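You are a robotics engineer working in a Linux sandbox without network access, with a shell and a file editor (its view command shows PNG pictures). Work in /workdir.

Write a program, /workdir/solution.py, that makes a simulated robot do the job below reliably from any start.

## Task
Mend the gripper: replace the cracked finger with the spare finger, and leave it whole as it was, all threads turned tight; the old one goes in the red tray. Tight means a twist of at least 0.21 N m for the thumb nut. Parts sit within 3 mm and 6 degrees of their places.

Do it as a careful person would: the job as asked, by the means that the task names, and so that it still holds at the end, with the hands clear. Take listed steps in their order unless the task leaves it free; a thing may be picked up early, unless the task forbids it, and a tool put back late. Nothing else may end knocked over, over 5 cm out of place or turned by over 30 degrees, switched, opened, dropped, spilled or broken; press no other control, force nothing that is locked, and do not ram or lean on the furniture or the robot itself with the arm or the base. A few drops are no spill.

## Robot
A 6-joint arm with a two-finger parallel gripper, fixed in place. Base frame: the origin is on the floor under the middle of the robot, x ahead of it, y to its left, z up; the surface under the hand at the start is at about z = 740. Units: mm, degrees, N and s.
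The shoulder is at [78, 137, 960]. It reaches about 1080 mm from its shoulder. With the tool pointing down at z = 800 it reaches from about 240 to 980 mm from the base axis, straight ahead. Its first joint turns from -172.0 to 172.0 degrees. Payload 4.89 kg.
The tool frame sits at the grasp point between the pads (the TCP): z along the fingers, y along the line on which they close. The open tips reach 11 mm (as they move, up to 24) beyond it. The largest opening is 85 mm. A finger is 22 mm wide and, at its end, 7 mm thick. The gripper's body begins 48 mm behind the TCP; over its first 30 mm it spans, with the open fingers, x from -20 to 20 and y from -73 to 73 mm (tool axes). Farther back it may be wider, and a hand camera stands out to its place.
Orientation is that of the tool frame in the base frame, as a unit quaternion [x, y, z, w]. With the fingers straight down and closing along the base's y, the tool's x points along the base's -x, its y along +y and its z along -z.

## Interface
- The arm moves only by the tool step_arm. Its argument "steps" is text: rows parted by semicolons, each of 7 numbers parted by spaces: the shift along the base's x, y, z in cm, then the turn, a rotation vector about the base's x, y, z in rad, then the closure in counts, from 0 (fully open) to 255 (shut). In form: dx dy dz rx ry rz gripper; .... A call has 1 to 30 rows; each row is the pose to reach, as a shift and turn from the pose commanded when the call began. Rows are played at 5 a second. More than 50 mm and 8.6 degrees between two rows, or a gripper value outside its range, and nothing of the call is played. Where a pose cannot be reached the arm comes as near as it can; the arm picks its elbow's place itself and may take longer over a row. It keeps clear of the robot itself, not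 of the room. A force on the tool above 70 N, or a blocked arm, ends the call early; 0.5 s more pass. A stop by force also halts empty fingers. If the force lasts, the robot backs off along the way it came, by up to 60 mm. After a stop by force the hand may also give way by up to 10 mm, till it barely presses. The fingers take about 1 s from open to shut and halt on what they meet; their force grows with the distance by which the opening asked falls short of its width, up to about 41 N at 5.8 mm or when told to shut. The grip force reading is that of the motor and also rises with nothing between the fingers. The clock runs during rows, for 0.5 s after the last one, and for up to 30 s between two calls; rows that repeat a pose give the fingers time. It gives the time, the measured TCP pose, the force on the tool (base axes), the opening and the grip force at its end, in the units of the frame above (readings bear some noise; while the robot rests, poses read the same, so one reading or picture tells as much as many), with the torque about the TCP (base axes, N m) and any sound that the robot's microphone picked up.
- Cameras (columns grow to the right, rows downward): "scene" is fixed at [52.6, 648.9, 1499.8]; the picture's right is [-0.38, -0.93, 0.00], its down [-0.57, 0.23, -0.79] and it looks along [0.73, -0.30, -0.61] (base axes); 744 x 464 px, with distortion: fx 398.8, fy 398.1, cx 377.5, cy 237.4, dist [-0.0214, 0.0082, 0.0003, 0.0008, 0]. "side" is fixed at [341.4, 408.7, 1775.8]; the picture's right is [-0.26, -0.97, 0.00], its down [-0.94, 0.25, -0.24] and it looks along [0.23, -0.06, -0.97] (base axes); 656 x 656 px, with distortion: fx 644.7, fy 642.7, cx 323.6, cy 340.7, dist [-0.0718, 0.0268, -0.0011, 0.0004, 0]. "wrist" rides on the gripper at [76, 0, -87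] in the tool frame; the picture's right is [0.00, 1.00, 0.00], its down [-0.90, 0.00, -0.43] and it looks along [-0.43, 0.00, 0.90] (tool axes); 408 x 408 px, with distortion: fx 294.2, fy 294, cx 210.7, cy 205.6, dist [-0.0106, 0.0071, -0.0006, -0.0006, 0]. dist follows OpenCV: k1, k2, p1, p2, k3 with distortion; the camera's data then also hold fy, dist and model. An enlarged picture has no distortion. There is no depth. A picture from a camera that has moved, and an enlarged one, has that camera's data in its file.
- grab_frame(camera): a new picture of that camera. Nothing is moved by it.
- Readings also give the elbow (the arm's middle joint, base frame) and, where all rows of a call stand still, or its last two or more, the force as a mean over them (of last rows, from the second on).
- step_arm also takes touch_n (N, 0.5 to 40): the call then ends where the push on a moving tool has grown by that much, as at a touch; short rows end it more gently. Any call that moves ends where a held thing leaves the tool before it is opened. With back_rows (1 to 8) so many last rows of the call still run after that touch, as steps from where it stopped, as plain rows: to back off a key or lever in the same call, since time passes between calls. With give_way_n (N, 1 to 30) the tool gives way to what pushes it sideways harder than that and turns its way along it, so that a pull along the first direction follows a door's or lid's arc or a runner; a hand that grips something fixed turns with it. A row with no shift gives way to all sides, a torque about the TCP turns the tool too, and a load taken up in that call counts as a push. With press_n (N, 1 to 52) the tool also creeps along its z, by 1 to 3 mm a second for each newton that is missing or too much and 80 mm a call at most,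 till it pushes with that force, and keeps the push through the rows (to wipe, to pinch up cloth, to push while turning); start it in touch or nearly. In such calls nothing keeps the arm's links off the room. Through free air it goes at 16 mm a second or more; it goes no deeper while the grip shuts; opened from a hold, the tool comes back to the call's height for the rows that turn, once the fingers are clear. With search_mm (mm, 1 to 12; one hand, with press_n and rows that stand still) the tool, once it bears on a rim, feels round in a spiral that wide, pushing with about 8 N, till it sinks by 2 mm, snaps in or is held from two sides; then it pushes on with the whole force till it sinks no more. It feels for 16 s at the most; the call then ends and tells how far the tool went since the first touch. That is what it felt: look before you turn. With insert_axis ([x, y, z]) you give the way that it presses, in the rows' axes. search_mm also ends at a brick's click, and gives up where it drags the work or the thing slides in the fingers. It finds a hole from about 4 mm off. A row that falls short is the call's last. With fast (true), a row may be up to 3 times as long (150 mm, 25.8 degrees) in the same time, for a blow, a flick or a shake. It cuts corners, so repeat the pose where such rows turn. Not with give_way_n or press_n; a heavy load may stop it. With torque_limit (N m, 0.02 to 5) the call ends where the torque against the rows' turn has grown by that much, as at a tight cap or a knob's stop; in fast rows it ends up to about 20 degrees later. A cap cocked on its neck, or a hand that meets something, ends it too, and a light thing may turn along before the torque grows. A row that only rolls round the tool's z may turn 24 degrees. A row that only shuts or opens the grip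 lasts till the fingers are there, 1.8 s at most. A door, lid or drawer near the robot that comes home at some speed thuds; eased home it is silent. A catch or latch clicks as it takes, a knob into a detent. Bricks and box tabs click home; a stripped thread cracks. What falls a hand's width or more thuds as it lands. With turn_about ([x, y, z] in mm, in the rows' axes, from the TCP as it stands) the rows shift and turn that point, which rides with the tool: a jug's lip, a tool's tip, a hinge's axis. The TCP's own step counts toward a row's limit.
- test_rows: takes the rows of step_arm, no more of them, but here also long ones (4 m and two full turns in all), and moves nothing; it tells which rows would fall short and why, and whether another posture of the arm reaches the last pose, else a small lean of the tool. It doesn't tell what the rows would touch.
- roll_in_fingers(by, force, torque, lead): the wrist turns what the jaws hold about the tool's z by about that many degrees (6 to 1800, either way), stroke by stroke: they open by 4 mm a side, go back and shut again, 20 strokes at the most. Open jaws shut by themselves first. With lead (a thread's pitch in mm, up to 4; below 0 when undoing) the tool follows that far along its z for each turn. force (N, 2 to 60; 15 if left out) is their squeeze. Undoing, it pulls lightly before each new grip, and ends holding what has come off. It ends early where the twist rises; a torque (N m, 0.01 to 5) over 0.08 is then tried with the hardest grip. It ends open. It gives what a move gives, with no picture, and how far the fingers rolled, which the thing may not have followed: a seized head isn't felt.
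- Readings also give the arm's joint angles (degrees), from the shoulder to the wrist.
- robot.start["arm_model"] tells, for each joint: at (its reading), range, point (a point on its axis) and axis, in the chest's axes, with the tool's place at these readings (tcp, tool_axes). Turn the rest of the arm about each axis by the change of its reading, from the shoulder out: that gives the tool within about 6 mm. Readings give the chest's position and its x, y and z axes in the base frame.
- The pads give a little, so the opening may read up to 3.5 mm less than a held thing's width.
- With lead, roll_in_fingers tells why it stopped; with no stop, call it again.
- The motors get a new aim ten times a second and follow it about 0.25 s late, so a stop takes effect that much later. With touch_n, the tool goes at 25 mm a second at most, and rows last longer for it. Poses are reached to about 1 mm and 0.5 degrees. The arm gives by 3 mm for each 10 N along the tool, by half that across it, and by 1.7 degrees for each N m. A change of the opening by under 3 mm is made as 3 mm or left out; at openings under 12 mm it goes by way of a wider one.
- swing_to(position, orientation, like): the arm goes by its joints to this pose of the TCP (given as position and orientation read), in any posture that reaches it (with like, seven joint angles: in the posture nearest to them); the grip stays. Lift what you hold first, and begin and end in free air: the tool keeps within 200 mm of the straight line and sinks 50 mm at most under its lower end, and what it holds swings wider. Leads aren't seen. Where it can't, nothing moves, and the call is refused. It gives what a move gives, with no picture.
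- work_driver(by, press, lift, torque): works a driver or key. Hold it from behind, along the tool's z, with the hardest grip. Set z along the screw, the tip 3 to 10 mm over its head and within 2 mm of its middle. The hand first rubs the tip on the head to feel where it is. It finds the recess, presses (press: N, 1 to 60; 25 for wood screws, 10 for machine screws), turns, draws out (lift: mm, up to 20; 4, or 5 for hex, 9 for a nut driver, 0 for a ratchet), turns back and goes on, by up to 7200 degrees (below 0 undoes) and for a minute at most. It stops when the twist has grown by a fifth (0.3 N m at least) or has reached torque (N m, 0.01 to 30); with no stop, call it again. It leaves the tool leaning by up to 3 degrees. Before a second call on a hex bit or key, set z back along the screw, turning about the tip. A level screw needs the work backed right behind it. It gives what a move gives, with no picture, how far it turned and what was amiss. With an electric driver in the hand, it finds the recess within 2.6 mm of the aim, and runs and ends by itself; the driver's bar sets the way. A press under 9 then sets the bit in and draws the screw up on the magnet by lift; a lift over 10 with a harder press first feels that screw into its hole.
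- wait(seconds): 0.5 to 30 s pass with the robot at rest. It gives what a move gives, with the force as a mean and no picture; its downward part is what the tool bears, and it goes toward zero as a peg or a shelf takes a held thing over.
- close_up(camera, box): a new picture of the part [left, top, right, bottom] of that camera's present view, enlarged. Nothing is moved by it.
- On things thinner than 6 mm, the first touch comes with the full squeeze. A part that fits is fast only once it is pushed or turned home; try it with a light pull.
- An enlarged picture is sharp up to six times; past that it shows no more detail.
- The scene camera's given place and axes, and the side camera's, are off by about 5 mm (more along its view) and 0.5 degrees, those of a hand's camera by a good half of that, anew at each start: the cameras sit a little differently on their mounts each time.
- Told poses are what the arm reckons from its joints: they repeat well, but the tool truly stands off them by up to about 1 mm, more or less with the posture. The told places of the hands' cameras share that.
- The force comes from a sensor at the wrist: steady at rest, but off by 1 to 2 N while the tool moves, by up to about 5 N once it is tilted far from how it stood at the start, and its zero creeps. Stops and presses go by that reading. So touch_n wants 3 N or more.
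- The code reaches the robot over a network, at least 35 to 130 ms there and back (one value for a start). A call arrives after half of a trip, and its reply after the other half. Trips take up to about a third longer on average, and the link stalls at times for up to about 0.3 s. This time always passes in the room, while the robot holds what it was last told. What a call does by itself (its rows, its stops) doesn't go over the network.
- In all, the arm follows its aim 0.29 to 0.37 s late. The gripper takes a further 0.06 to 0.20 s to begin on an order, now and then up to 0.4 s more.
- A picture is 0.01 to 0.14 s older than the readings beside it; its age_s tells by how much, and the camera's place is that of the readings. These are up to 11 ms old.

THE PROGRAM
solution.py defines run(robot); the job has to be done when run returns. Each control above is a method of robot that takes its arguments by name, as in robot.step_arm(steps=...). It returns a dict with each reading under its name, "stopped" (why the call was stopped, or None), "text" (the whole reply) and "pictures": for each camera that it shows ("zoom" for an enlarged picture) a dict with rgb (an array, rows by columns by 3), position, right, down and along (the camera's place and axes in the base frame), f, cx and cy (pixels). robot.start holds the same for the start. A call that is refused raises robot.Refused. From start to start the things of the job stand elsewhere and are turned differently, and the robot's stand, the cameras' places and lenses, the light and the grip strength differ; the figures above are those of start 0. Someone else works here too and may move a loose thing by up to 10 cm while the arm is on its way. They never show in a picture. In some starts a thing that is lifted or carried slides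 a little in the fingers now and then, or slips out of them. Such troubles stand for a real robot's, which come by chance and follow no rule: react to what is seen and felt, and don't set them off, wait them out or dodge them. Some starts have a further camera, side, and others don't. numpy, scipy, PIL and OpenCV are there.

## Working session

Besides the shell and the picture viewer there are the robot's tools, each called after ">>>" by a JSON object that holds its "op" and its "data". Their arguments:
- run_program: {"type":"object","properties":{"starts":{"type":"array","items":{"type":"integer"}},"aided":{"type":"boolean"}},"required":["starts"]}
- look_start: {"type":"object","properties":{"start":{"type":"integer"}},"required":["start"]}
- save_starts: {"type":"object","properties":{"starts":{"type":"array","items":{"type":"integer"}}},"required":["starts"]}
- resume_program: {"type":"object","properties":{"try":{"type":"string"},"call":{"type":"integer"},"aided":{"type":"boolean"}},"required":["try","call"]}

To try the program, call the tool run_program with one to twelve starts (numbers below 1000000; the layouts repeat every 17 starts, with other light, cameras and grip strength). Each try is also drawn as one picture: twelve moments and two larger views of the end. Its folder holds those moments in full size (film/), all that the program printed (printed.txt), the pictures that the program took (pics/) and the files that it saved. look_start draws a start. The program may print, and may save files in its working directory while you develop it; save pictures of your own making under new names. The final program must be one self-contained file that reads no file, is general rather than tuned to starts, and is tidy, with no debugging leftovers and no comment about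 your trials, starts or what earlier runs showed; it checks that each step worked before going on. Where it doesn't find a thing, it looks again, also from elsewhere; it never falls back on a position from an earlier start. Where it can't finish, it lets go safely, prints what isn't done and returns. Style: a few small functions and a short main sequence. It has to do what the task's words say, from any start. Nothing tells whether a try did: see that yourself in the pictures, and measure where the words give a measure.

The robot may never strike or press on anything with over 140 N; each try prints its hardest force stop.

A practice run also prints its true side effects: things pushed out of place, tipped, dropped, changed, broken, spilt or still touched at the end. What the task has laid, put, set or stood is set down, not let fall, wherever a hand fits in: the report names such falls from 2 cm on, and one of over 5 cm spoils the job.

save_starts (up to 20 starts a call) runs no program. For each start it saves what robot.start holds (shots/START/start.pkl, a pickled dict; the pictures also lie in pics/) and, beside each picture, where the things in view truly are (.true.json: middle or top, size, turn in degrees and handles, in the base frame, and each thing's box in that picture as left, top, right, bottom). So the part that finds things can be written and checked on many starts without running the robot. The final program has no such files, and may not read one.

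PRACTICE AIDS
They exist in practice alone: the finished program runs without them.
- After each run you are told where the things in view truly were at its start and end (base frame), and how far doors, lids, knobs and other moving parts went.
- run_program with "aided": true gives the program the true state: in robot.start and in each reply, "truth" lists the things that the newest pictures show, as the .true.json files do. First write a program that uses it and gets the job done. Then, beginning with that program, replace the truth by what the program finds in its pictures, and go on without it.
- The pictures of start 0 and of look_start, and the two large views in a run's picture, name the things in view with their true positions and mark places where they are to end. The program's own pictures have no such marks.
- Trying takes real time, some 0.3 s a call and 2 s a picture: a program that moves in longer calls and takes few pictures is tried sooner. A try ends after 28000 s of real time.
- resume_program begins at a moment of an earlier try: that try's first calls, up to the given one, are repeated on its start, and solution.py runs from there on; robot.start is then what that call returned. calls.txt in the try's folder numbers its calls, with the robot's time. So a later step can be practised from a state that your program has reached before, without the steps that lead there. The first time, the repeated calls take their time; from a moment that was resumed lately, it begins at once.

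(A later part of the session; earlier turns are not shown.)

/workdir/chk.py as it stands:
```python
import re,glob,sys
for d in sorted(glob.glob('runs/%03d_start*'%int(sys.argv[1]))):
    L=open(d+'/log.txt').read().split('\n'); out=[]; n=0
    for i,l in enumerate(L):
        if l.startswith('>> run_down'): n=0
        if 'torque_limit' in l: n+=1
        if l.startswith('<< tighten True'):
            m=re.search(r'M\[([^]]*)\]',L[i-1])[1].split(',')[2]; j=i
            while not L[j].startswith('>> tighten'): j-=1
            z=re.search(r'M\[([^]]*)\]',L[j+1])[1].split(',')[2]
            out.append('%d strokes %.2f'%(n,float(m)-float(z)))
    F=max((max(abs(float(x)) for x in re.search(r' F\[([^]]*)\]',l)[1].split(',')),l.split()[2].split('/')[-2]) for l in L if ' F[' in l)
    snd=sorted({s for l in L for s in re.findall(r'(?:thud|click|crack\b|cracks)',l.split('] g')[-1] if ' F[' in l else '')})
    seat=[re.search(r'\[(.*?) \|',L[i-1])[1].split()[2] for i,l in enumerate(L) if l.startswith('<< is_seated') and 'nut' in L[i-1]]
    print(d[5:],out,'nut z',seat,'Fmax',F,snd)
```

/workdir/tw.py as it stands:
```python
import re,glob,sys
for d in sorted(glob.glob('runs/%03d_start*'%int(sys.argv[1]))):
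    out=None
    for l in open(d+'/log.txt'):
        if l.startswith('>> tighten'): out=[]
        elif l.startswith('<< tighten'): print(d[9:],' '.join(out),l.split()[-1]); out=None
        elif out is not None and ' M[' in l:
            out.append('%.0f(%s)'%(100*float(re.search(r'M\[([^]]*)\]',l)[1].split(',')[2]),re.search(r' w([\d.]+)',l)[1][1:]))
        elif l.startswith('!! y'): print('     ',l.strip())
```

>>> {"op": "run_program", "data": {"starts": [200,201,202,203,204,205,206,207,208,209,210,211]}}

```text
start 200: the program ran to its end; ended at 990 s after 375 calls; force stops 0; side effects: none; picture: runs/041_start200/film.png
truly, at the start (base frame, mm): blue finger middle [380.0, -640.0, 820.0], turned 180.0 degrees; blue finger middle [315.0, -640.0, 820.0], turned 180.0 degrees; blue finger middle [250.0, -640.0, 820.0], turned 180.0 degrees; spare finger middle [48.0, -515.0, 772.0], turned -149.0 degrees; blue finger middle [120.0, -640.0, 820.0], turned 180.0 degrees; keeper plate middle [250.0, -640.0, 809.0], turned 180.0 degrees; thumb nut middle [428.0, -640.0, 815.0], turned -180.0 degrees; thumb nut middle [72.0, -640.0, 815.0], turned -180.0 degrees; cracked finger middle [185.0, -640.0, 820.0], turned 180.0 degrees; red tray top [464.0, -625.0, 744.0], turned 144.0 degrees; green tray middle [48.0, -515.0, 750.0], turned -149.0 degrees
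truly, at the end (base frame, mm): blue finger middle [380.0, -640.0, 820.0], turned -180.0 degrees; blue finger middle [315.0, -640.0, 820.0], turned -180.0 degrees; blue finger middle [250.0, -640.0, 820.0], turned -180.0 degrees; spare finger middle [185.0, -640.0, 820.0], turned 180.0 degrees; blue finger middle [120.0, -640.0, 820.0], turned -180.0 degrees; keeper plate middle [251.0, -640.0, 809.0], turned -180.0 degrees; thumb nut middle [428.0, -640.0, 815.0], turned 172.0 degrees; thumb nut middle [72.0, -640.0, 815.0], turned -179.0 degrees; cracked finger middle [483.0, -639.0, 772.0], turned -6.0 degrees; red tray top [464.0, -625.0, 744.0], turned 144.0 degrees; green tray middle [48.0, -515.0, 750.0], turned -149.0 degrees; leaflet middle [225.0, -916.0, 873.0], turned -170.0 degrees
The gripper is mended.
calls 375 sim 989.6 real 1177

start 201: the program ran to its end; ended at 1059 s after 387 calls; force stops 0; side effects: none; picture: runs/041_start201/film.png
truly, at the start (base frame, mm): blue finger middle [640.0, 380.0, 820.0], turned -90.0 degrees; blue finger middle [640.0, 315.0, 820.0], turned -90.0 degrees; blue finger middle [640.0, 250.0, 820.0], turned -90.0 degrees; spare finger middle [696.0, -46.0, 772.0], turned -83.0 degrees; blue finger middle [640.0, 120.0, 820.0], turned -90.0 degrees; keeper plate middle [640.0, 250.0, 809.0], turned -90.0 degrees; thumb nut middle [640.0, 428.0, 815.0], turned -90.0 degrees; thumb nut middle [640.0, 72.0, 815.0], turned -90.0 degrees; cracked finger middle [640.0, 185.0, 820.0], turned -90.0 degrees; red tray top [682.0, 509.0, 744.0], turned -20.0 degrees; green tray middle [696.0, -46.0, 750.0], turned -83.0 degrees
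truly, at the end (base frame, mm): blue finger middle [640.0, 380.0, 820.0], turned -90.0 degrees; blue finger middle [640.0, 315.0, 820.0], turned -90.0 degrees; blue finger middle [640.0, 250.0, 820.0], turned -90.0 degrees; spare finger middle [640.0, 185.0, 820.0], turned -90.0 degrees; blue finger middle [640.0, 120.0, 820.0], turned -90.0 degrees; keeper plate middle [641.0, 251.0, 809.0], turned -90.0 degrees; thumb nut middle [640.0, 428.0, 815.0], turned -94.0 degrees; thumb nut middle [640.0, 72.0, 815.0], turned -94.0 degrees; cracked finger middle [681.0, 508.0, 772.0], turned -80.0 degrees; red tray top [682.0, 509.0, 744.0], turned -20.0 degrees; green tray middle [696.0, -46.0, 750.0], turned -83.0 degrees; leaflet middle [928.0, 227.0, 873.0], turned -101.0 degrees
The gripper is mended.
calls 387 sim 1058.7 real 1285

start 202: the program ran to its end; ended at 1013 s after 375 calls; force stops 0; side effects: none; picture: runs/041_start202/film.png
truly, at the start (base frame, mm): blue finger middle [640.0, 430.0, 820.0], turned -90.0 degrees; blue finger middle [640.0, 365.0, 820.0], turned -90.0 degrees; blue finger middle [640.0, 300.0, 820.0], turned -90.0 degrees; spare finger middle [525.0, 65.0, 772.0], turned -88.0 degrees; blue finger middle [640.0, 170.0, 820.0], turned -90.0 degrees; keeper plate middle [640.0, 300.0, 809.0], turned -90.0 degrees; thumb nut middle [640.0, 478.0, 815.0], turned -90.0 degrees; thumb nut middle [640.0, 122.0, 815.0], turned -90.0 degrees; cracked finger middle [640.0, 235.0, 820.0], turned -90.0 degrees; red tray top [674.0, 495.0, 744.0], turned 31.0 degrees; green tray middle [525.0, 65.0, 750.0], turned -88.0 degrees; red tray middle [674.0, 495.0, 750.0], turned 31.0 degrees
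truly, at the end (base frame, mm): blue finger middle [640.0, 430.0, 820.0], turned -90.0 degrees; blue finger middle [640.0, 365.0, 820.0], turned -90.0 degrees; blue finger middle [640.0, 300.0, 820.0], turned -90.0 degrees; spare finger middle [640.0, 235.0, 820.0], turned -91.0 degrees; blue finger middle [640.0, 170.0, 820.0], turned -90.0 degrees; keeper plate middle [641.0, 300.0, 809.0], turned -90.0 degrees; thumb nut middle [640.0, 478.0, 815.0], turned -91.0 degrees; thumb nut middle [640.0, 122.0, 815.0], turned -94.0 degrees; cracked finger middle [693.0, 495.0, 772.0], turned -179.0 degrees; red tray top [674.0, 495.0, 744.0], turned 31.0 degrees; green tray middle [525.0, 65.0, 750.0], turned -88.0 degrees; leaflet middle [931.0, 297.0, 873.0], turned -87.0 degrees; red tray middle [674.0, 495.0, 750.0], turned 31.0 degrees
The gripper is mended.
calls 375 sim 1012.8 real 1222

start 203: the program ran to its end; ended at 1059 s after 382 calls; force stops 0; side effects: none; picture: runs/041_start203/film.png
truly, at the start (base frame, mm): blue finger middle [640.0, 430.0, 820.0], turned -90.0 degrees; blue finger middle [640.0, 365.0, 820.0], turned -90.0 degrees; blue finger middle [640.0, 300.0, 820.0], turned -90.0 degrees; spare finger middle [542.0, 35.0, 772.0], turned -116.0 degrees; blue finger middle [640.0, 170.0, 820.0], turned -90.0 degrees; keeper plate middle [640.0, 300.0, 809.0], turned -90.0 degrees; thumb nut middle [640.0, 478.0, 815.0], turned -90.0 degrees; thumb nut middle [640.0, 122.0, 815.0], turned -90.0 degrees; cracked finger middle [640.0, 235.0, 820.0], turned -90.0 degrees; red tray top [714.0, 520.0, 744.0], turned -96.0 degrees
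truly, at the end (base frame, mm): blue finger middle [640.0, 430.0, 820.0], turned -90.0 degrees; blue finger middle [640.0, 365.0, 820.0], turned -90.0 degrees; blue finger middle [640.0, 300.0, 820.0], turned -90.0 degrees; spare finger middle [640.0, 235.0, 820.0], turned -90.0 degrees; blue finger middle [640.0, 170.0, 820.0], turned -90.0 degrees; keeper plate middle [640.0, 301.0, 809.0], turned -90.0 degrees; thumb nut middle [640.0, 478.0, 815.0], turned -93.0 degrees; thumb nut middle [640.0, 122.0, 815.0], turned -93.0 degrees; cracked finger middle [699.0, 529.0, 772.0], turned -96.0 degrees; red tray top [714.0, 520.0, 744.0], turned -96.0 degrees; green tray middle [542.0, 35.0, 750.0], turned -116.0 degrees; leaflet middle [915.0, 269.0, 873.0], turned -85.0 degrees
The gripper is mended.
calls 382 sim 1059.1 real 1268

start 204: the program ran to its end; ended at 1003 s after 375 calls; force stops 0; side effects: none; picture: runs/041_start204/film.png
truly, at the start (base frame, mm): blue finger middle [640.0, 480.0, 820.0], turned -90.0 degrees; blue finger middle [640.0, 415.0, 820.0], turned -90.0 degrees; blue finger middle [640.0, 350.0, 820.0], turned -90.0 degrees; spare finger middle [589.0, 42.0, 772.0], turned -125.0 degrees; blue finger middle [640.0, 220.0, 820.0], turned -90.0 degrees; keeper plate middle [640.0, 350.0, 809.0], turned -90.0 degrees; thumb nut middle [640.0, 528.0, 815.0], turned -90.0 degrees; thumb nut middle [640.0, 172.0, 815.0], turned -90.0 degrees; cracked finger middle [640.0, 285.0, 820.0], turned -90.0 degrees; red tray top [636.0, 627.0, 744.0], turned -152.0 degrees; green tray middle [589.0, 42.0, 750.0], turned -125.0 degrees; leaflet middle [831.0, 328.0, 873.0], turned -90.0 degrees
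truly, at the end (base frame, mm): blue finger middle [640.0, 480.0, 820.0], turned -90.0 degrees; blue finger middle [640.0, 415.0, 820.0], turned -90.0 degrees; blue finger middle [640.0, 350.0, 820.0], turned -90.0 degrees; spare finger middle [640.0, 285.0, 820.0], turned -90.0 degrees; blue finger middle [640.0, 220.0, 820.0], turned -90.0 degrees; keeper plate middle [640.0, 350.0, 809.0], turned -90.0 degrees; thumb nut middle [640.0, 528.0, 815.0], turned -97.0 degrees; thumb nut middle [640.0, 172.0, 815.0], turned -94.0 degrees; cracked finger middle [636.0, 628.0, 772.0], turned -92.0 degrees; red tray top [636.0, 627.0, 744.0], turned -152.0 degrees; green tray middle [589.0, 42.0, 750.0], turned -125.0 degrees; leaflet middle [831.0, 328.0, 873.0], turned -90.0 degrees
The gripper is mended.
calls 375 sim 1002.9 real 1238

start 205: the program ran to its end; ended at 1015 s after 386 calls; force stops 0; side effects: none; picture: runs/041_start205/film.png
truly, at the start (base frame, mm): blue finger middle [740.0, 80.0, 820.0], turned -90.0 degrees; blue finger middle [740.0, 15.0, 820.0], turned -90.0 degrees; blue finger middle [740.0, -50.0, 820.0], turned -90.0 degrees; spare finger middle [781.0, -385.0, 772.0], turned -78.0 degrees; blue finger middle [740.0, -180.0, 820.0], turned -90.0 degrees; keeper plate middle [740.0, -50.0, 809.0], turned -90.0 degrees; thumb nut middle [740.0, 128.0, 815.0], turned -90.0 degrees; thumb nut middle [740.0, -228.0, 815.0], turned -90.0 degrees; cracked finger middle [740.0, -115.0, 820.0], turned -90.0 degrees; red tray top [716.0, 159.0, 744.0], turned 146.0 degrees; red tray middle [716.0, 159.0, 750.0], turned 146.0 degrees
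truly, at the end (base frame, mm): blue finger middle [740.0, 80.0, 820.0], turned -90.0 degrees; blue finger middle [740.0, 15.0, 820.0], turned -90.0 degrees; blue finger middle [740.0, -50.0, 820.0], turned -90.0 degrees; spare finger middle [740.0, -115.0, 820.0], turned -90.0 degrees; blue finger middle [740.0, -180.0, 820.0], turned -90.0 degrees; keeper plate middle [740.0, -51.0, 809.0], turned -90.0 degrees; thumb nut middle [740.0, 128.0, 815.0], turned -94.0 degrees; thumb nut middle [740.0, -228.0, 815.0], turned -94.0 degrees; cracked finger middle [700.0, 179.0, 772.0], turned -33.0 degrees; red tray top [716.0, 159.0, 744.0], turned 146.0 degrees; green tray middle [781.0, -385.0, 750.0], turned -78.0 degrees; leaflet middle [930.0, -60.0, 873.0], turned -87.0 degrees
The gripper is mended.
calls 386 sim 1015.1 real 1255

start 206: the program ran to its end; ended at 1012 s after 376 calls; force stops 0; side effects: none; picture: runs/041_start206/film.png
truly, at the start (base frame, mm): blue finger middle [640.0, 430.0, 820.0], turned -90.0 degrees; blue finger middle [640.0, 365.0, 820.0], turned -90.0 degrees; blue finger middle [640.0, 300.0, 820.0], turned -90.0 degrees; spare finger middle [538.0, 41.0, 772.0], turned -111.0 degrees; blue finger middle [640.0, 170.0, 820.0], turned -90.0 degrees; keeper plate middle [640.0, 300.0, 809.0], turned -90.0 degrees; thumb nut middle [640.0, 478.0, 815.0], turned -90.0 degrees; thumb nut middle [640.0, 122.0, 815.0], turned -90.0 degrees; cracked finger middle [640.0, 235.0, 820.0], turned -90.0 degrees; red tray top [672.0, 547.0, 744.0], turned -106.0 degrees; green tray middle [538.0, 41.0, 750.0], turned -111.0 degrees
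truly, at the end (base frame, mm): blue finger middle [640.0, 430.0, 820.0], turned -90.0 degrees; blue finger middle [640.0, 365.0, 820.0], turned -90.0 degrees; blue finger middle [640.0, 300.0, 820.0], turned -90.0 degrees; spare finger middle [640.0, 235.0, 820.0], turned -90.0 degrees; blue finger middle [640.0, 170.0, 820.0], turned -90.0 degrees; keeper plate middle [640.0, 301.0, 809.0], turned -90.0 degrees; thumb nut middle [640.0, 478.0, 815.0], turned -94.0 degrees; thumb nut middle [640.0, 122.0, 815.0], turned -94.0 degrees; cracked finger middle [673.0, 548.0, 772.0], turned -76.0 degrees; red tray top [672.0, 547.0, 744.0], turned -106.0 degrees; green tray middle [538.0, 41.0, 750.0], turned -111.0 degrees; leaflet middle [908.0, 313.0, 873.0], turned -80.0 degrees
The gripper is mended.
calls 376 sim 1012.2 real 1229

start 207: the program ran to its end; ended at 1038 s after 391 calls; force stops 0; side effects: none; picture: runs/041_start207/film.png
truly, at the start (base frame, mm): blue finger middle [640.0, 580.0, 820.0], turned -90.0 degrees; blue finger middle [640.0, 515.0, 820.0], turned -90.0 degrees; blue finger middle [640.0, 450.0, 820.0], turned -90.0 degrees; spare finger middle [569.0, 235.0, 772.0], turned -98.0 degrees; blue finger middle [640.0, 320.0, 820.0], turned -90.0 degrees; keeper plate middle [640.0, 450.0, 809.0], turned -90.0 degrees; thumb nut middle [640.0, 628.0, 815.0], turned -90.0 degrees; thumb nut middle [640.0, 272.0, 815.0], turned -90.0 degrees; cracked finger middle [640.0, 385.0, 820.0], turned -90.0 degrees; red tray top [610.0, 722.0, 744.0], turned 87.0 degrees; green tray middle [569.0, 235.0, 750.0], turned -98.0 degrees
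truly, at the end (base frame, mm): blue finger middle [640.0, 580.0, 820.0], turned -90.0 degrees; blue finger middle [640.0, 515.0, 820.0], turned -90.0 degrees; blue finger middle [640.0, 450.0, 820.0], turned -90.0 degrees; spare finger middle [640.0, 385.0, 820.0], turned -90.0 degrees; blue finger middle [640.0, 320.0, 820.0], turned -90.0 degrees; keeper plate middle [641.0, 450.0, 809.0], turned -90.0 degrees; thumb nut middle [640.0, 628.0, 815.0], turned -93.0 degrees; thumb nut middle [640.0, 272.0, 815.0], turned -94.0 degrees; cracked finger middle [610.0, 721.0, 772.0], turned -93.0 degrees; red tray top [610.0, 722.0, 744.0], turned 87.0 degrees; green tray middle [569.0, 235.0, 750.0], turned -98.0 degrees; leaflet middle [857.0, 457.0, 873.0], turned -96.0 degrees
The gripper is mended.
calls 391 sim 1038.2 real 1240

start 208: the program ran to its end; ended at 1030 s after 376 calls; force stops 0; side effects: none; picture: runs/041_start208/film.png
truly, at the start (base frame, mm): blue finger middle [640.0, 480.0, 820.0], turned -90.0 degrees; blue finger middle [640.0, 415.0, 820.0], turned -90.0 degrees; blue finger middle [640.0, 350.0, 820.0], turned -90.0 degrees; spare finger middle [750.0, 72.0, 772.0], turned -123.0 degrees; blue finger middle [640.0, 220.0, 820.0], turned -90.0 degrees; keeper plate middle [640.0, 350.0, 809.0], turned -90.0 degrees; thumb nut middle [640.0, 528.0, 815.0], turned -90.0 degrees; thumb nut middle [640.0, 172.0, 815.0], turned -90.0 degrees; cracked finger middle [640.0, 285.0, 820.0], turned -90.0 degrees; red tray top [545.0, 543.0, 744.0], turned 94.0 degrees
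truly, at the end (base frame, mm): blue finger middle [640.0, 480.0, 820.0], turned -90.0 degrees; blue finger middle [640.0, 415.0, 820.0], turned -90.0 degrees; blue finger middle [640.0, 350.0, 820.0], turned -90.0 degrees; spare finger middle [640.0, 285.0, 820.0], turned -90.0 degrees; blue finger middle [640.0, 220.0, 820.0], turned -90.0 degrees; keeper plate middle [640.0, 351.0, 809.0], turned -90.0 degrees; thumb nut middle [640.0, 528.0, 815.0], turned -95.0 degrees; thumb nut middle [640.0, 172.0, 815.0], turned -91.0 degrees; cracked finger middle [545.0, 542.0, 772.0], turned -86.0 degrees; red tray top [545.0, 543.0, 744.0], turned 94.0 degrees; green tray middle [750.0, 72.0, 750.0], turned -123.0 degrees; leaflet middle [866.0, 441.0, 873.0], turned -90.0 degrees
The gripper is mended.
calls 376 sim 1029.7 real 1177

start 209: the program ran to its end; ended at 1043 s after 382 calls; force stops 0; side effects: none; picture: runs/041_start209/film.png
truly, at the start (base frame, mm): blue finger middle [740.0, 530.0, 820.0], turned -90.0 degrees; blue finger middle [740.0, 465.0, 820.0], turned -90.0 degrees; blue finger middle [740.0, 400.0, 820.0], turned -90.0 degrees; spare finger middle [666.0, 113.0, 772.0], turned -85.0 degrees; blue finger middle [740.0, 270.0, 820.0], turned -90.0 degrees; keeper plate middle [740.0, 400.0, 809.0], turned -90.0 degrees; thumb nut middle [740.0, 578.0, 815.0], turned -90.0 degrees; thumb nut middle [740.0, 222.0, 815.0], turned -90.0 degrees; cracked finger middle [740.0, 335.0, 820.0], turned -90.0 degrees; red tray top [765.0, 635.0, 744.0], turned 156.0 degrees
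truly, at the end (base frame, mm): blue finger middle [740.0, 530.0, 820.0], turned -90.0 degrees; blue finger middle [740.0, 465.0, 820.0], turned -90.0 degrees; blue finger middle [740.0, 400.0, 820.0], turned -90.0 degrees; spare finger middle [740.0, 335.0, 820.0], turned -90.0 degrees; blue finger middle [740.0, 270.0, 820.0], turned -90.0 degrees; keeper plate middle [740.0, 401.0, 809.0], turned -90.0 degrees; thumb nut middle [740.0, 578.0, 815.0], turned -94.0 degrees; thumb nut middle [740.0, 222.0, 815.0], turned -94.0 degrees; cracked finger middle [760.0, 639.0, 772.0], turned 64.0 degrees; red tray top [765.0, 635.0, 744.0], turned 156.0 degrees; green tray middle [666.0, 113.0, 750.0], turned -85.0 degrees; leaflet middle [1004.0, 413.0, 873.0], turned -81.0 degrees
The gripper is mended.
calls 382 sim 1042.6 real 1259

start 210: the program ran to its end; ended at 1189 s after 436 calls; force stops 0; side effects: none; picture: runs/041_start210/film.png
truly, at the start (base frame, mm): blue finger middle [640.0, 530.0, 820.0], turned -90.0 degrees; blue finger middle [640.0, 465.0, 820.0], turned -90.0 degrees; blue finger middle [640.0, 400.0, 820.0], turned -90.0 degrees; spare finger middle [539.0, 232.0, 772.0], turned -111.0 degrees; blue finger middle [640.0, 270.0, 820.0], turned -90.0 degrees; keeper plate middle [640.0, 400.0, 809.0], turned -90.0 degrees; thumb nut middle [640.0, 578.0, 815.0], turned -90.0 degrees; thumb nut middle [640.0, 222.0, 815.0], turned -90.0 degrees; cracked finger middle [640.0, 335.0, 820.0], turned -90.0 degrees; red tray top [663.0, 656.0, 744.0], turned 75.0 degrees; green tray middle [539.0, 232.0, 750.0], turned -111.0 degrees
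truly, at the end (base frame, mm): blue finger middle [640.0, 530.0, 820.0], turned -90.0 degrees; blue finger middle [640.0, 465.0, 820.0], turned -90.0 degrees; blue finger middle [640.0, 400.0, 820.0], turned -90.0 degrees; spare finger middle [640.0, 335.0, 820.0], turned -90.0 degrees; blue finger middle [640.0, 270.0, 820.0], turned -90.0 degrees; keeper plate middle [640.0, 401.0, 809.0], turned -90.0 degrees; thumb nut middle [640.0, 578.0, 815.0], turned -94.0 degrees; thumb nut middle [640.0, 222.0, 815.0], turned -94.0 degrees; cracked finger middle [663.0, 657.0, 772.0], turned -74.0 degrees; red tray top [663.0, 656.0, 744.0], turned 75.0 degrees; green tray middle [539.0, 232.0, 750.0], turned -111.0 degrees; leaflet middle [879.0, 425.0, 873.0], turned -94.0 degrees
Setback: the left thumb nut did not get to its place.
Setback: the left thumb nut could not be gripped.
The gripper is mended.
calls 436 sim 1188.7 real 1439

start 211: the program ran to its end; ended at 1014 s after 374 calls; force stops 0; side effects: none; picture: runs/041_start211/film.png
truly, at the start (base frame, mm): blue finger middle [690.0, 580.0, 820.0], turned -90.0 degrees; blue finger middle [690.0, 515.0, 820.0], turned -90.0 degrees; blue finger middle [690.0, 450.0, 820.0], turned -90.0 degrees; spare finger middle [737.0, 142.0, 772.0], turned -119.0 degrees; blue finger middle [690.0, 320.0, 820.0], turned -90.0 degrees; keeper plate middle [690.0, 450.0, 809.0], turned -90.0 degrees; thumb nut middle [690.0, 628.0, 815.0], turned -90.0 degrees; thumb nut middle [690.0, 272.0, 815.0], turned -90.0 degrees; cracked finger middle [690.0, 385.0, 820.0], turned -90.0 degrees; red tray top [587.0, 605.0, 744.0], turned -38.0 degrees
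truly, at the end (base frame, mm): blue finger middle [690.0, 580.0, 820.0], turned -90.0 degrees; blue finger middle [690.0, 515.0, 820.0], turned -90.0 degrees; blue finger middle [690.0, 450.0, 820.0], turned -90.0 degrees; spare finger middle [690.0, 385.0, 820.0], turned -90.0 degrees; blue finger middle [690.0, 320.0, 820.0], turned -90.0 degrees; keeper plate middle [690.0, 450.0, 809.0], turned -90.0 degrees; thumb nut middle [690.0, 628.0, 815.0], turned -87.0 degrees; thumb nut middle [690.0, 272.0, 815.0], turned -95.0 degrees; cracked finger middle [587.0, 604.0, 772.0], turned -98.0 degrees; red tray top [587.0, 605.0, 744.0], turned -38.0 degrees; green tray middle [737.0, 142.0, 750.0], turned -119.0 degrees; leaflet middle [948.0, 490.0, 873.0], turned -90.0 degrees; red tray middle [587.0, 605.0, 750.0], turned -38.0 degrees
The gripper is mended.
calls 374 sim 1014.2 real 1240
```

```bash
cd /workdir && ls && cat build.sh && wc -l src/*.py && python chk.py 41 && python tw.py 41
```

```text
__pycache__
ana0.py
ana1.py
ana2.py
ana3.py
build.sh
calib_runs.pkl
chk.py
core.py
corpus.pkl
e1.py
e10.py
e11.py
e12.py
e13.py
e14.py
e15.py
e16.py
e17.py
e18.py
e19.py
e2.py
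e20.py
e21.py
e22.py
e23.py
e24.py
e25.py
e26.py
e27.py
e3.py
e30.py
e31.py
e32.py
e33.py
e4.py
e5.py
e6.py
e7.py
e8.py
e9.py
ed1.py
ed10.py
ed11.py
ed12.py
ed13.py
ed2.py
ed3.py
ed4.py
ed5.py
ed6.py
ed7.py
ed8.py
ed9.py
g1.py
g2.py
g3.py
g4.py
g5.py
g6.py
g7.py
geo0.py
gl.sh
lg.sh
lib0.py
m1.py
m2.py
m3.py
m4.py
m5.py
m6.py
mk.py
mont.py
o1.txt
o2.txt
off.py
old
p1.py
p2.py
pics
refit.py
rs.sh
runs
shots
smoke.py
sol_drop.py
solution.py
src
start0
sub.py
t1.py
t2.py
t3.py
t4.py
t5.py
t_fin.txt
t_nut.txt
tl.sh
triples.pkl
tw.py
v
vis.py
x_drop.py
x_drop2.py
x_move.py
x_move2.py
x_tight.py
x_tight2.py
#!/bin/sh
cd /workdir
cat src/a_geometry.py src/b_vision.py src/c_hand.py src/d_job.py > core.py
if [ "$1" = final ]; then cp core.py solution.py; else cat core.py src/z_dev.py > solution.py; fi
python -m py_compile solution.py && wc -l solution.py
  202 src/a_geometry.py
  259 src/b_vision.py
  177 src/c_hand.py
  533 src/d_job.py
   97 src/z_dev.py
 1268 total
041_start200 ['19 strokes 0.47', '19 strokes 0.46'] nut z ['65.89', '65.60'] Fmax (9.3, 'unscrew') []
041_start201 ['19 strokes 0.53', '19 strokes 0.49'] nut z ['66.03', '66.03'] Fmax (9.3, 'unscrew') []
041_start202 ['19 strokes 0.38', '19 strokes 0.50'] nut z ['65.75', '65.82'] Fmax (10.4, 'unscrew') []
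041_start203 ['19 strokes 0.52', '19 strokes 0.48'] nut z ['65.91', '65.96'] Fmax (10.2, 'unscrew') []
041_start204 ['19 strokes 0.56', '19 strokes 0.54'] nut z ['66.00', '65.69'] Fmax (9.4, 'unscrew') []
041_start205 ['19 strokes 0.44', '19 strokes 0.49'] nut z ['66.10', '66.08'] Fmax (9.6, 'unscrew') []
041_start206 ['19 strokes 0.41', '19 strokes 0.52'] nut z ['66.06', '66.03'] Fmax (9.9, 'unscrew') []
041_start207 ['19 strokes 0.45', '19 strokes 0.48'] nut z ['65.89', '65.70'] Fmax (9.3, 'unscrew') []
041_start208 ['19 strokes 0.50', '19 strokes 0.49'] nut z ['65.85', '65.88'] Fmax (10.0, 'unscrew') []
041_start209 ['19 strokes 0.45', '19 strokes 0.50'] nut z ['66.23', '66.61'] Fmax (9.4, 'unscrew') []
041_start210 ['19 strokes 0.59', '19 strokes 0.48'] nut z ['66.34', '66.06'] Fmax (9.6, 'unscrew') []
041_start211 ['19 strokes 0.47', '19 strokes 0.52'] nut z ['66.22', '66.25'] Fmax (9.5, 'unscrew') []
start200 2(9.9) 3(0.0) 15(0.0) 11(0.0) 12(9.7) 13(9.1) 4(8.8) -5(8.5) 24(7.6) 34(7.6) 30(7.6) 48(7.9) 49(7.9) True
start200 0(9.9) -2(9.7) 7(9.1) -1(8.8) -5(7.9) 16(7.9) 21(7.6) 34(7.6) 33(7.6) 48(7.9) 46(7.9) True
start201 2(0.0) 2(9.9) 22(9.9) 32(9.9) 21(9.9) 18(9.5) 10(9.2) 3(8.4) 15(8.1) 37(7.7) 40(7.7) 55(8.1) True
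start201 3(0.0) 7(9.9) 23(9.9) 22(9.9) 22(9.9) 21(9.5) 12(9.2) 5(8.8) -3(8.1) 37(7.7) 49(7.7) 52(8.1) True
start202 -1(0.0) 2(9.9) 12(9.9) 14(9.6) 13(9.6) 5(9.3) -5(8.4) 8(8.1) 28(7.5) 39(7.5) 37(7.5) True
start202 0(0.0) 4(9.9) 13(9.9) 19(9.9) 17(9.6) 13(9.6) 1(9.3) -8(8.4) 22(8.1) 30(7.5) 37(7.5) 50(8.1) True
start203 0(0.0) 4(0.0) 15(0.0) 18(0.0) 14(9.6) 6(9.2) 0(8.8) -9(8.0) 26(7.6) 34(7.6) 45(8.0) 52(8.0) True
start203 2(9.6) 3(0.0) 23(0.0) 21(0.0) 15(9.6) 13(9.2) 2(8.8) -7(8.4) 29(7.6) 31(7.6) 47(7.6) 50(8.0) True
start204 1(9.9) 4(0.1) 17(0.1) 15(0.1) 8(9.7) 4(9.0) -1(8.3) 9(8.0) 24(7.6) 29(7.6) 37(7.6) 52(8.0) 57(8.0) True
start204 2(9.5) 2(0.1) 20(0.1) 21(0.1) 16(9.7) 8(9.0) -1(8.7) -9(8.0) 27(7.6) 38(7.6) 41(7.6) 56(8.0) True
start205 -1(0.0) 0(9.9) 14(9.9) 21(9.9) 10(9.6) 7(9.1) -1(8.9) -9(8.1) 22(7.6) 24(7.6) 43(7.6) 43(8.1) True
start205 0(0.0) 0(9.9) 12(9.9) 12(9.9) 13(9.6) 3(9.1) -4(8.9) -10(8.1) 24(7.6) 35(7.6) 44(7.6) 49(8.1) True
start206 0(9.6) 2(0.0) 17(0.0) 15(9.6) 11(9.6) -8(9.2) -6(8.3) 7(7.9) 27(7.6) 28(7.6) 39(7.6) 41(7.9) True
start206 -1(9.6) 5(0.0) 20(0.0) 11(9.6) 3(9.6) -3(8.9) -15(8.3) 20(7.6) 24(7.6) 35(7.6) 41(7.6) 51(7.9) True
start207 -3(0.0) -1(9.9) 12(9.9) 21(9.9) 19(9.7) 7(9.3) -2(8.8) -12(7.9) 27(7.5) 29(7.5) 41(7.5) 42(7.9) True
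start207 -4(9.6) -3(9.9) 14(9.9) 16(9.9) 25(9.9) 19(9.7) 14(9.7) 6(9.3) -10(8.4) 19(7.9) 37(7.5) 44(7.5) True
start208 2(0.1) 3(0.0) 17(0.0) 19(0.0) 29(0.0) 16(9.6) 11(9.3) 4(8.9) -15(7.9) 28(7.6) 46(7.6) 52(7.6) True
start208 2(0.1) 4(0.0) 12(0.0) 27(0.0) 23(9.6) 11(9.3) 2(8.9) -6(7.9) 29(7.6) 41(7.6) 51(7.6) True
start209 -1(0.0) 0(0.1) 13(0.1) 13(9.5) 5(9.5) -4(8.8) -15(8.4) 19(7.5) 23(7.5) 34(7.5) 40(7.5) 44(8.1) True
start209 -3(0.0) 1(0.1) 16(0.1) 16(0.1) 8(9.5) 0(9.2) -9(8.8) 0(8.1) 23(7.5) 26(7.5) 40(8.1) 47(8.1) True
start210 0(9.9) 1(0.0) 16(0.0) 21(0.0) 13(9.7) 6(9.1) -2(8.8) -9(7.9) 17(7.6) 39(7.6) 28(7.6) 59(7.6) True
start210 -2(9.6) -2(0.0) 9(0.0) 16(9.7) 9(9.7) 1(9.1) -11(8.5) 12(7.9) 24(7.6) 33(7.6) 38(7.6) 46(7.9) True
start211 1(0.2) 1(9.6) 6(9.2) -3(8.5) 9(8.1) 15(8.1) 21(7.7) 29(7.7) 38(7.7) 48(7.7) True
start211 3(0.2) 3(0.0) 20(0.0) 21(0.0) 12(9.6) 5(9.2) -1(8.5) 3(8.1) 29(7.7) 32(7.7) 45(7.7) 55(7.7) True
```

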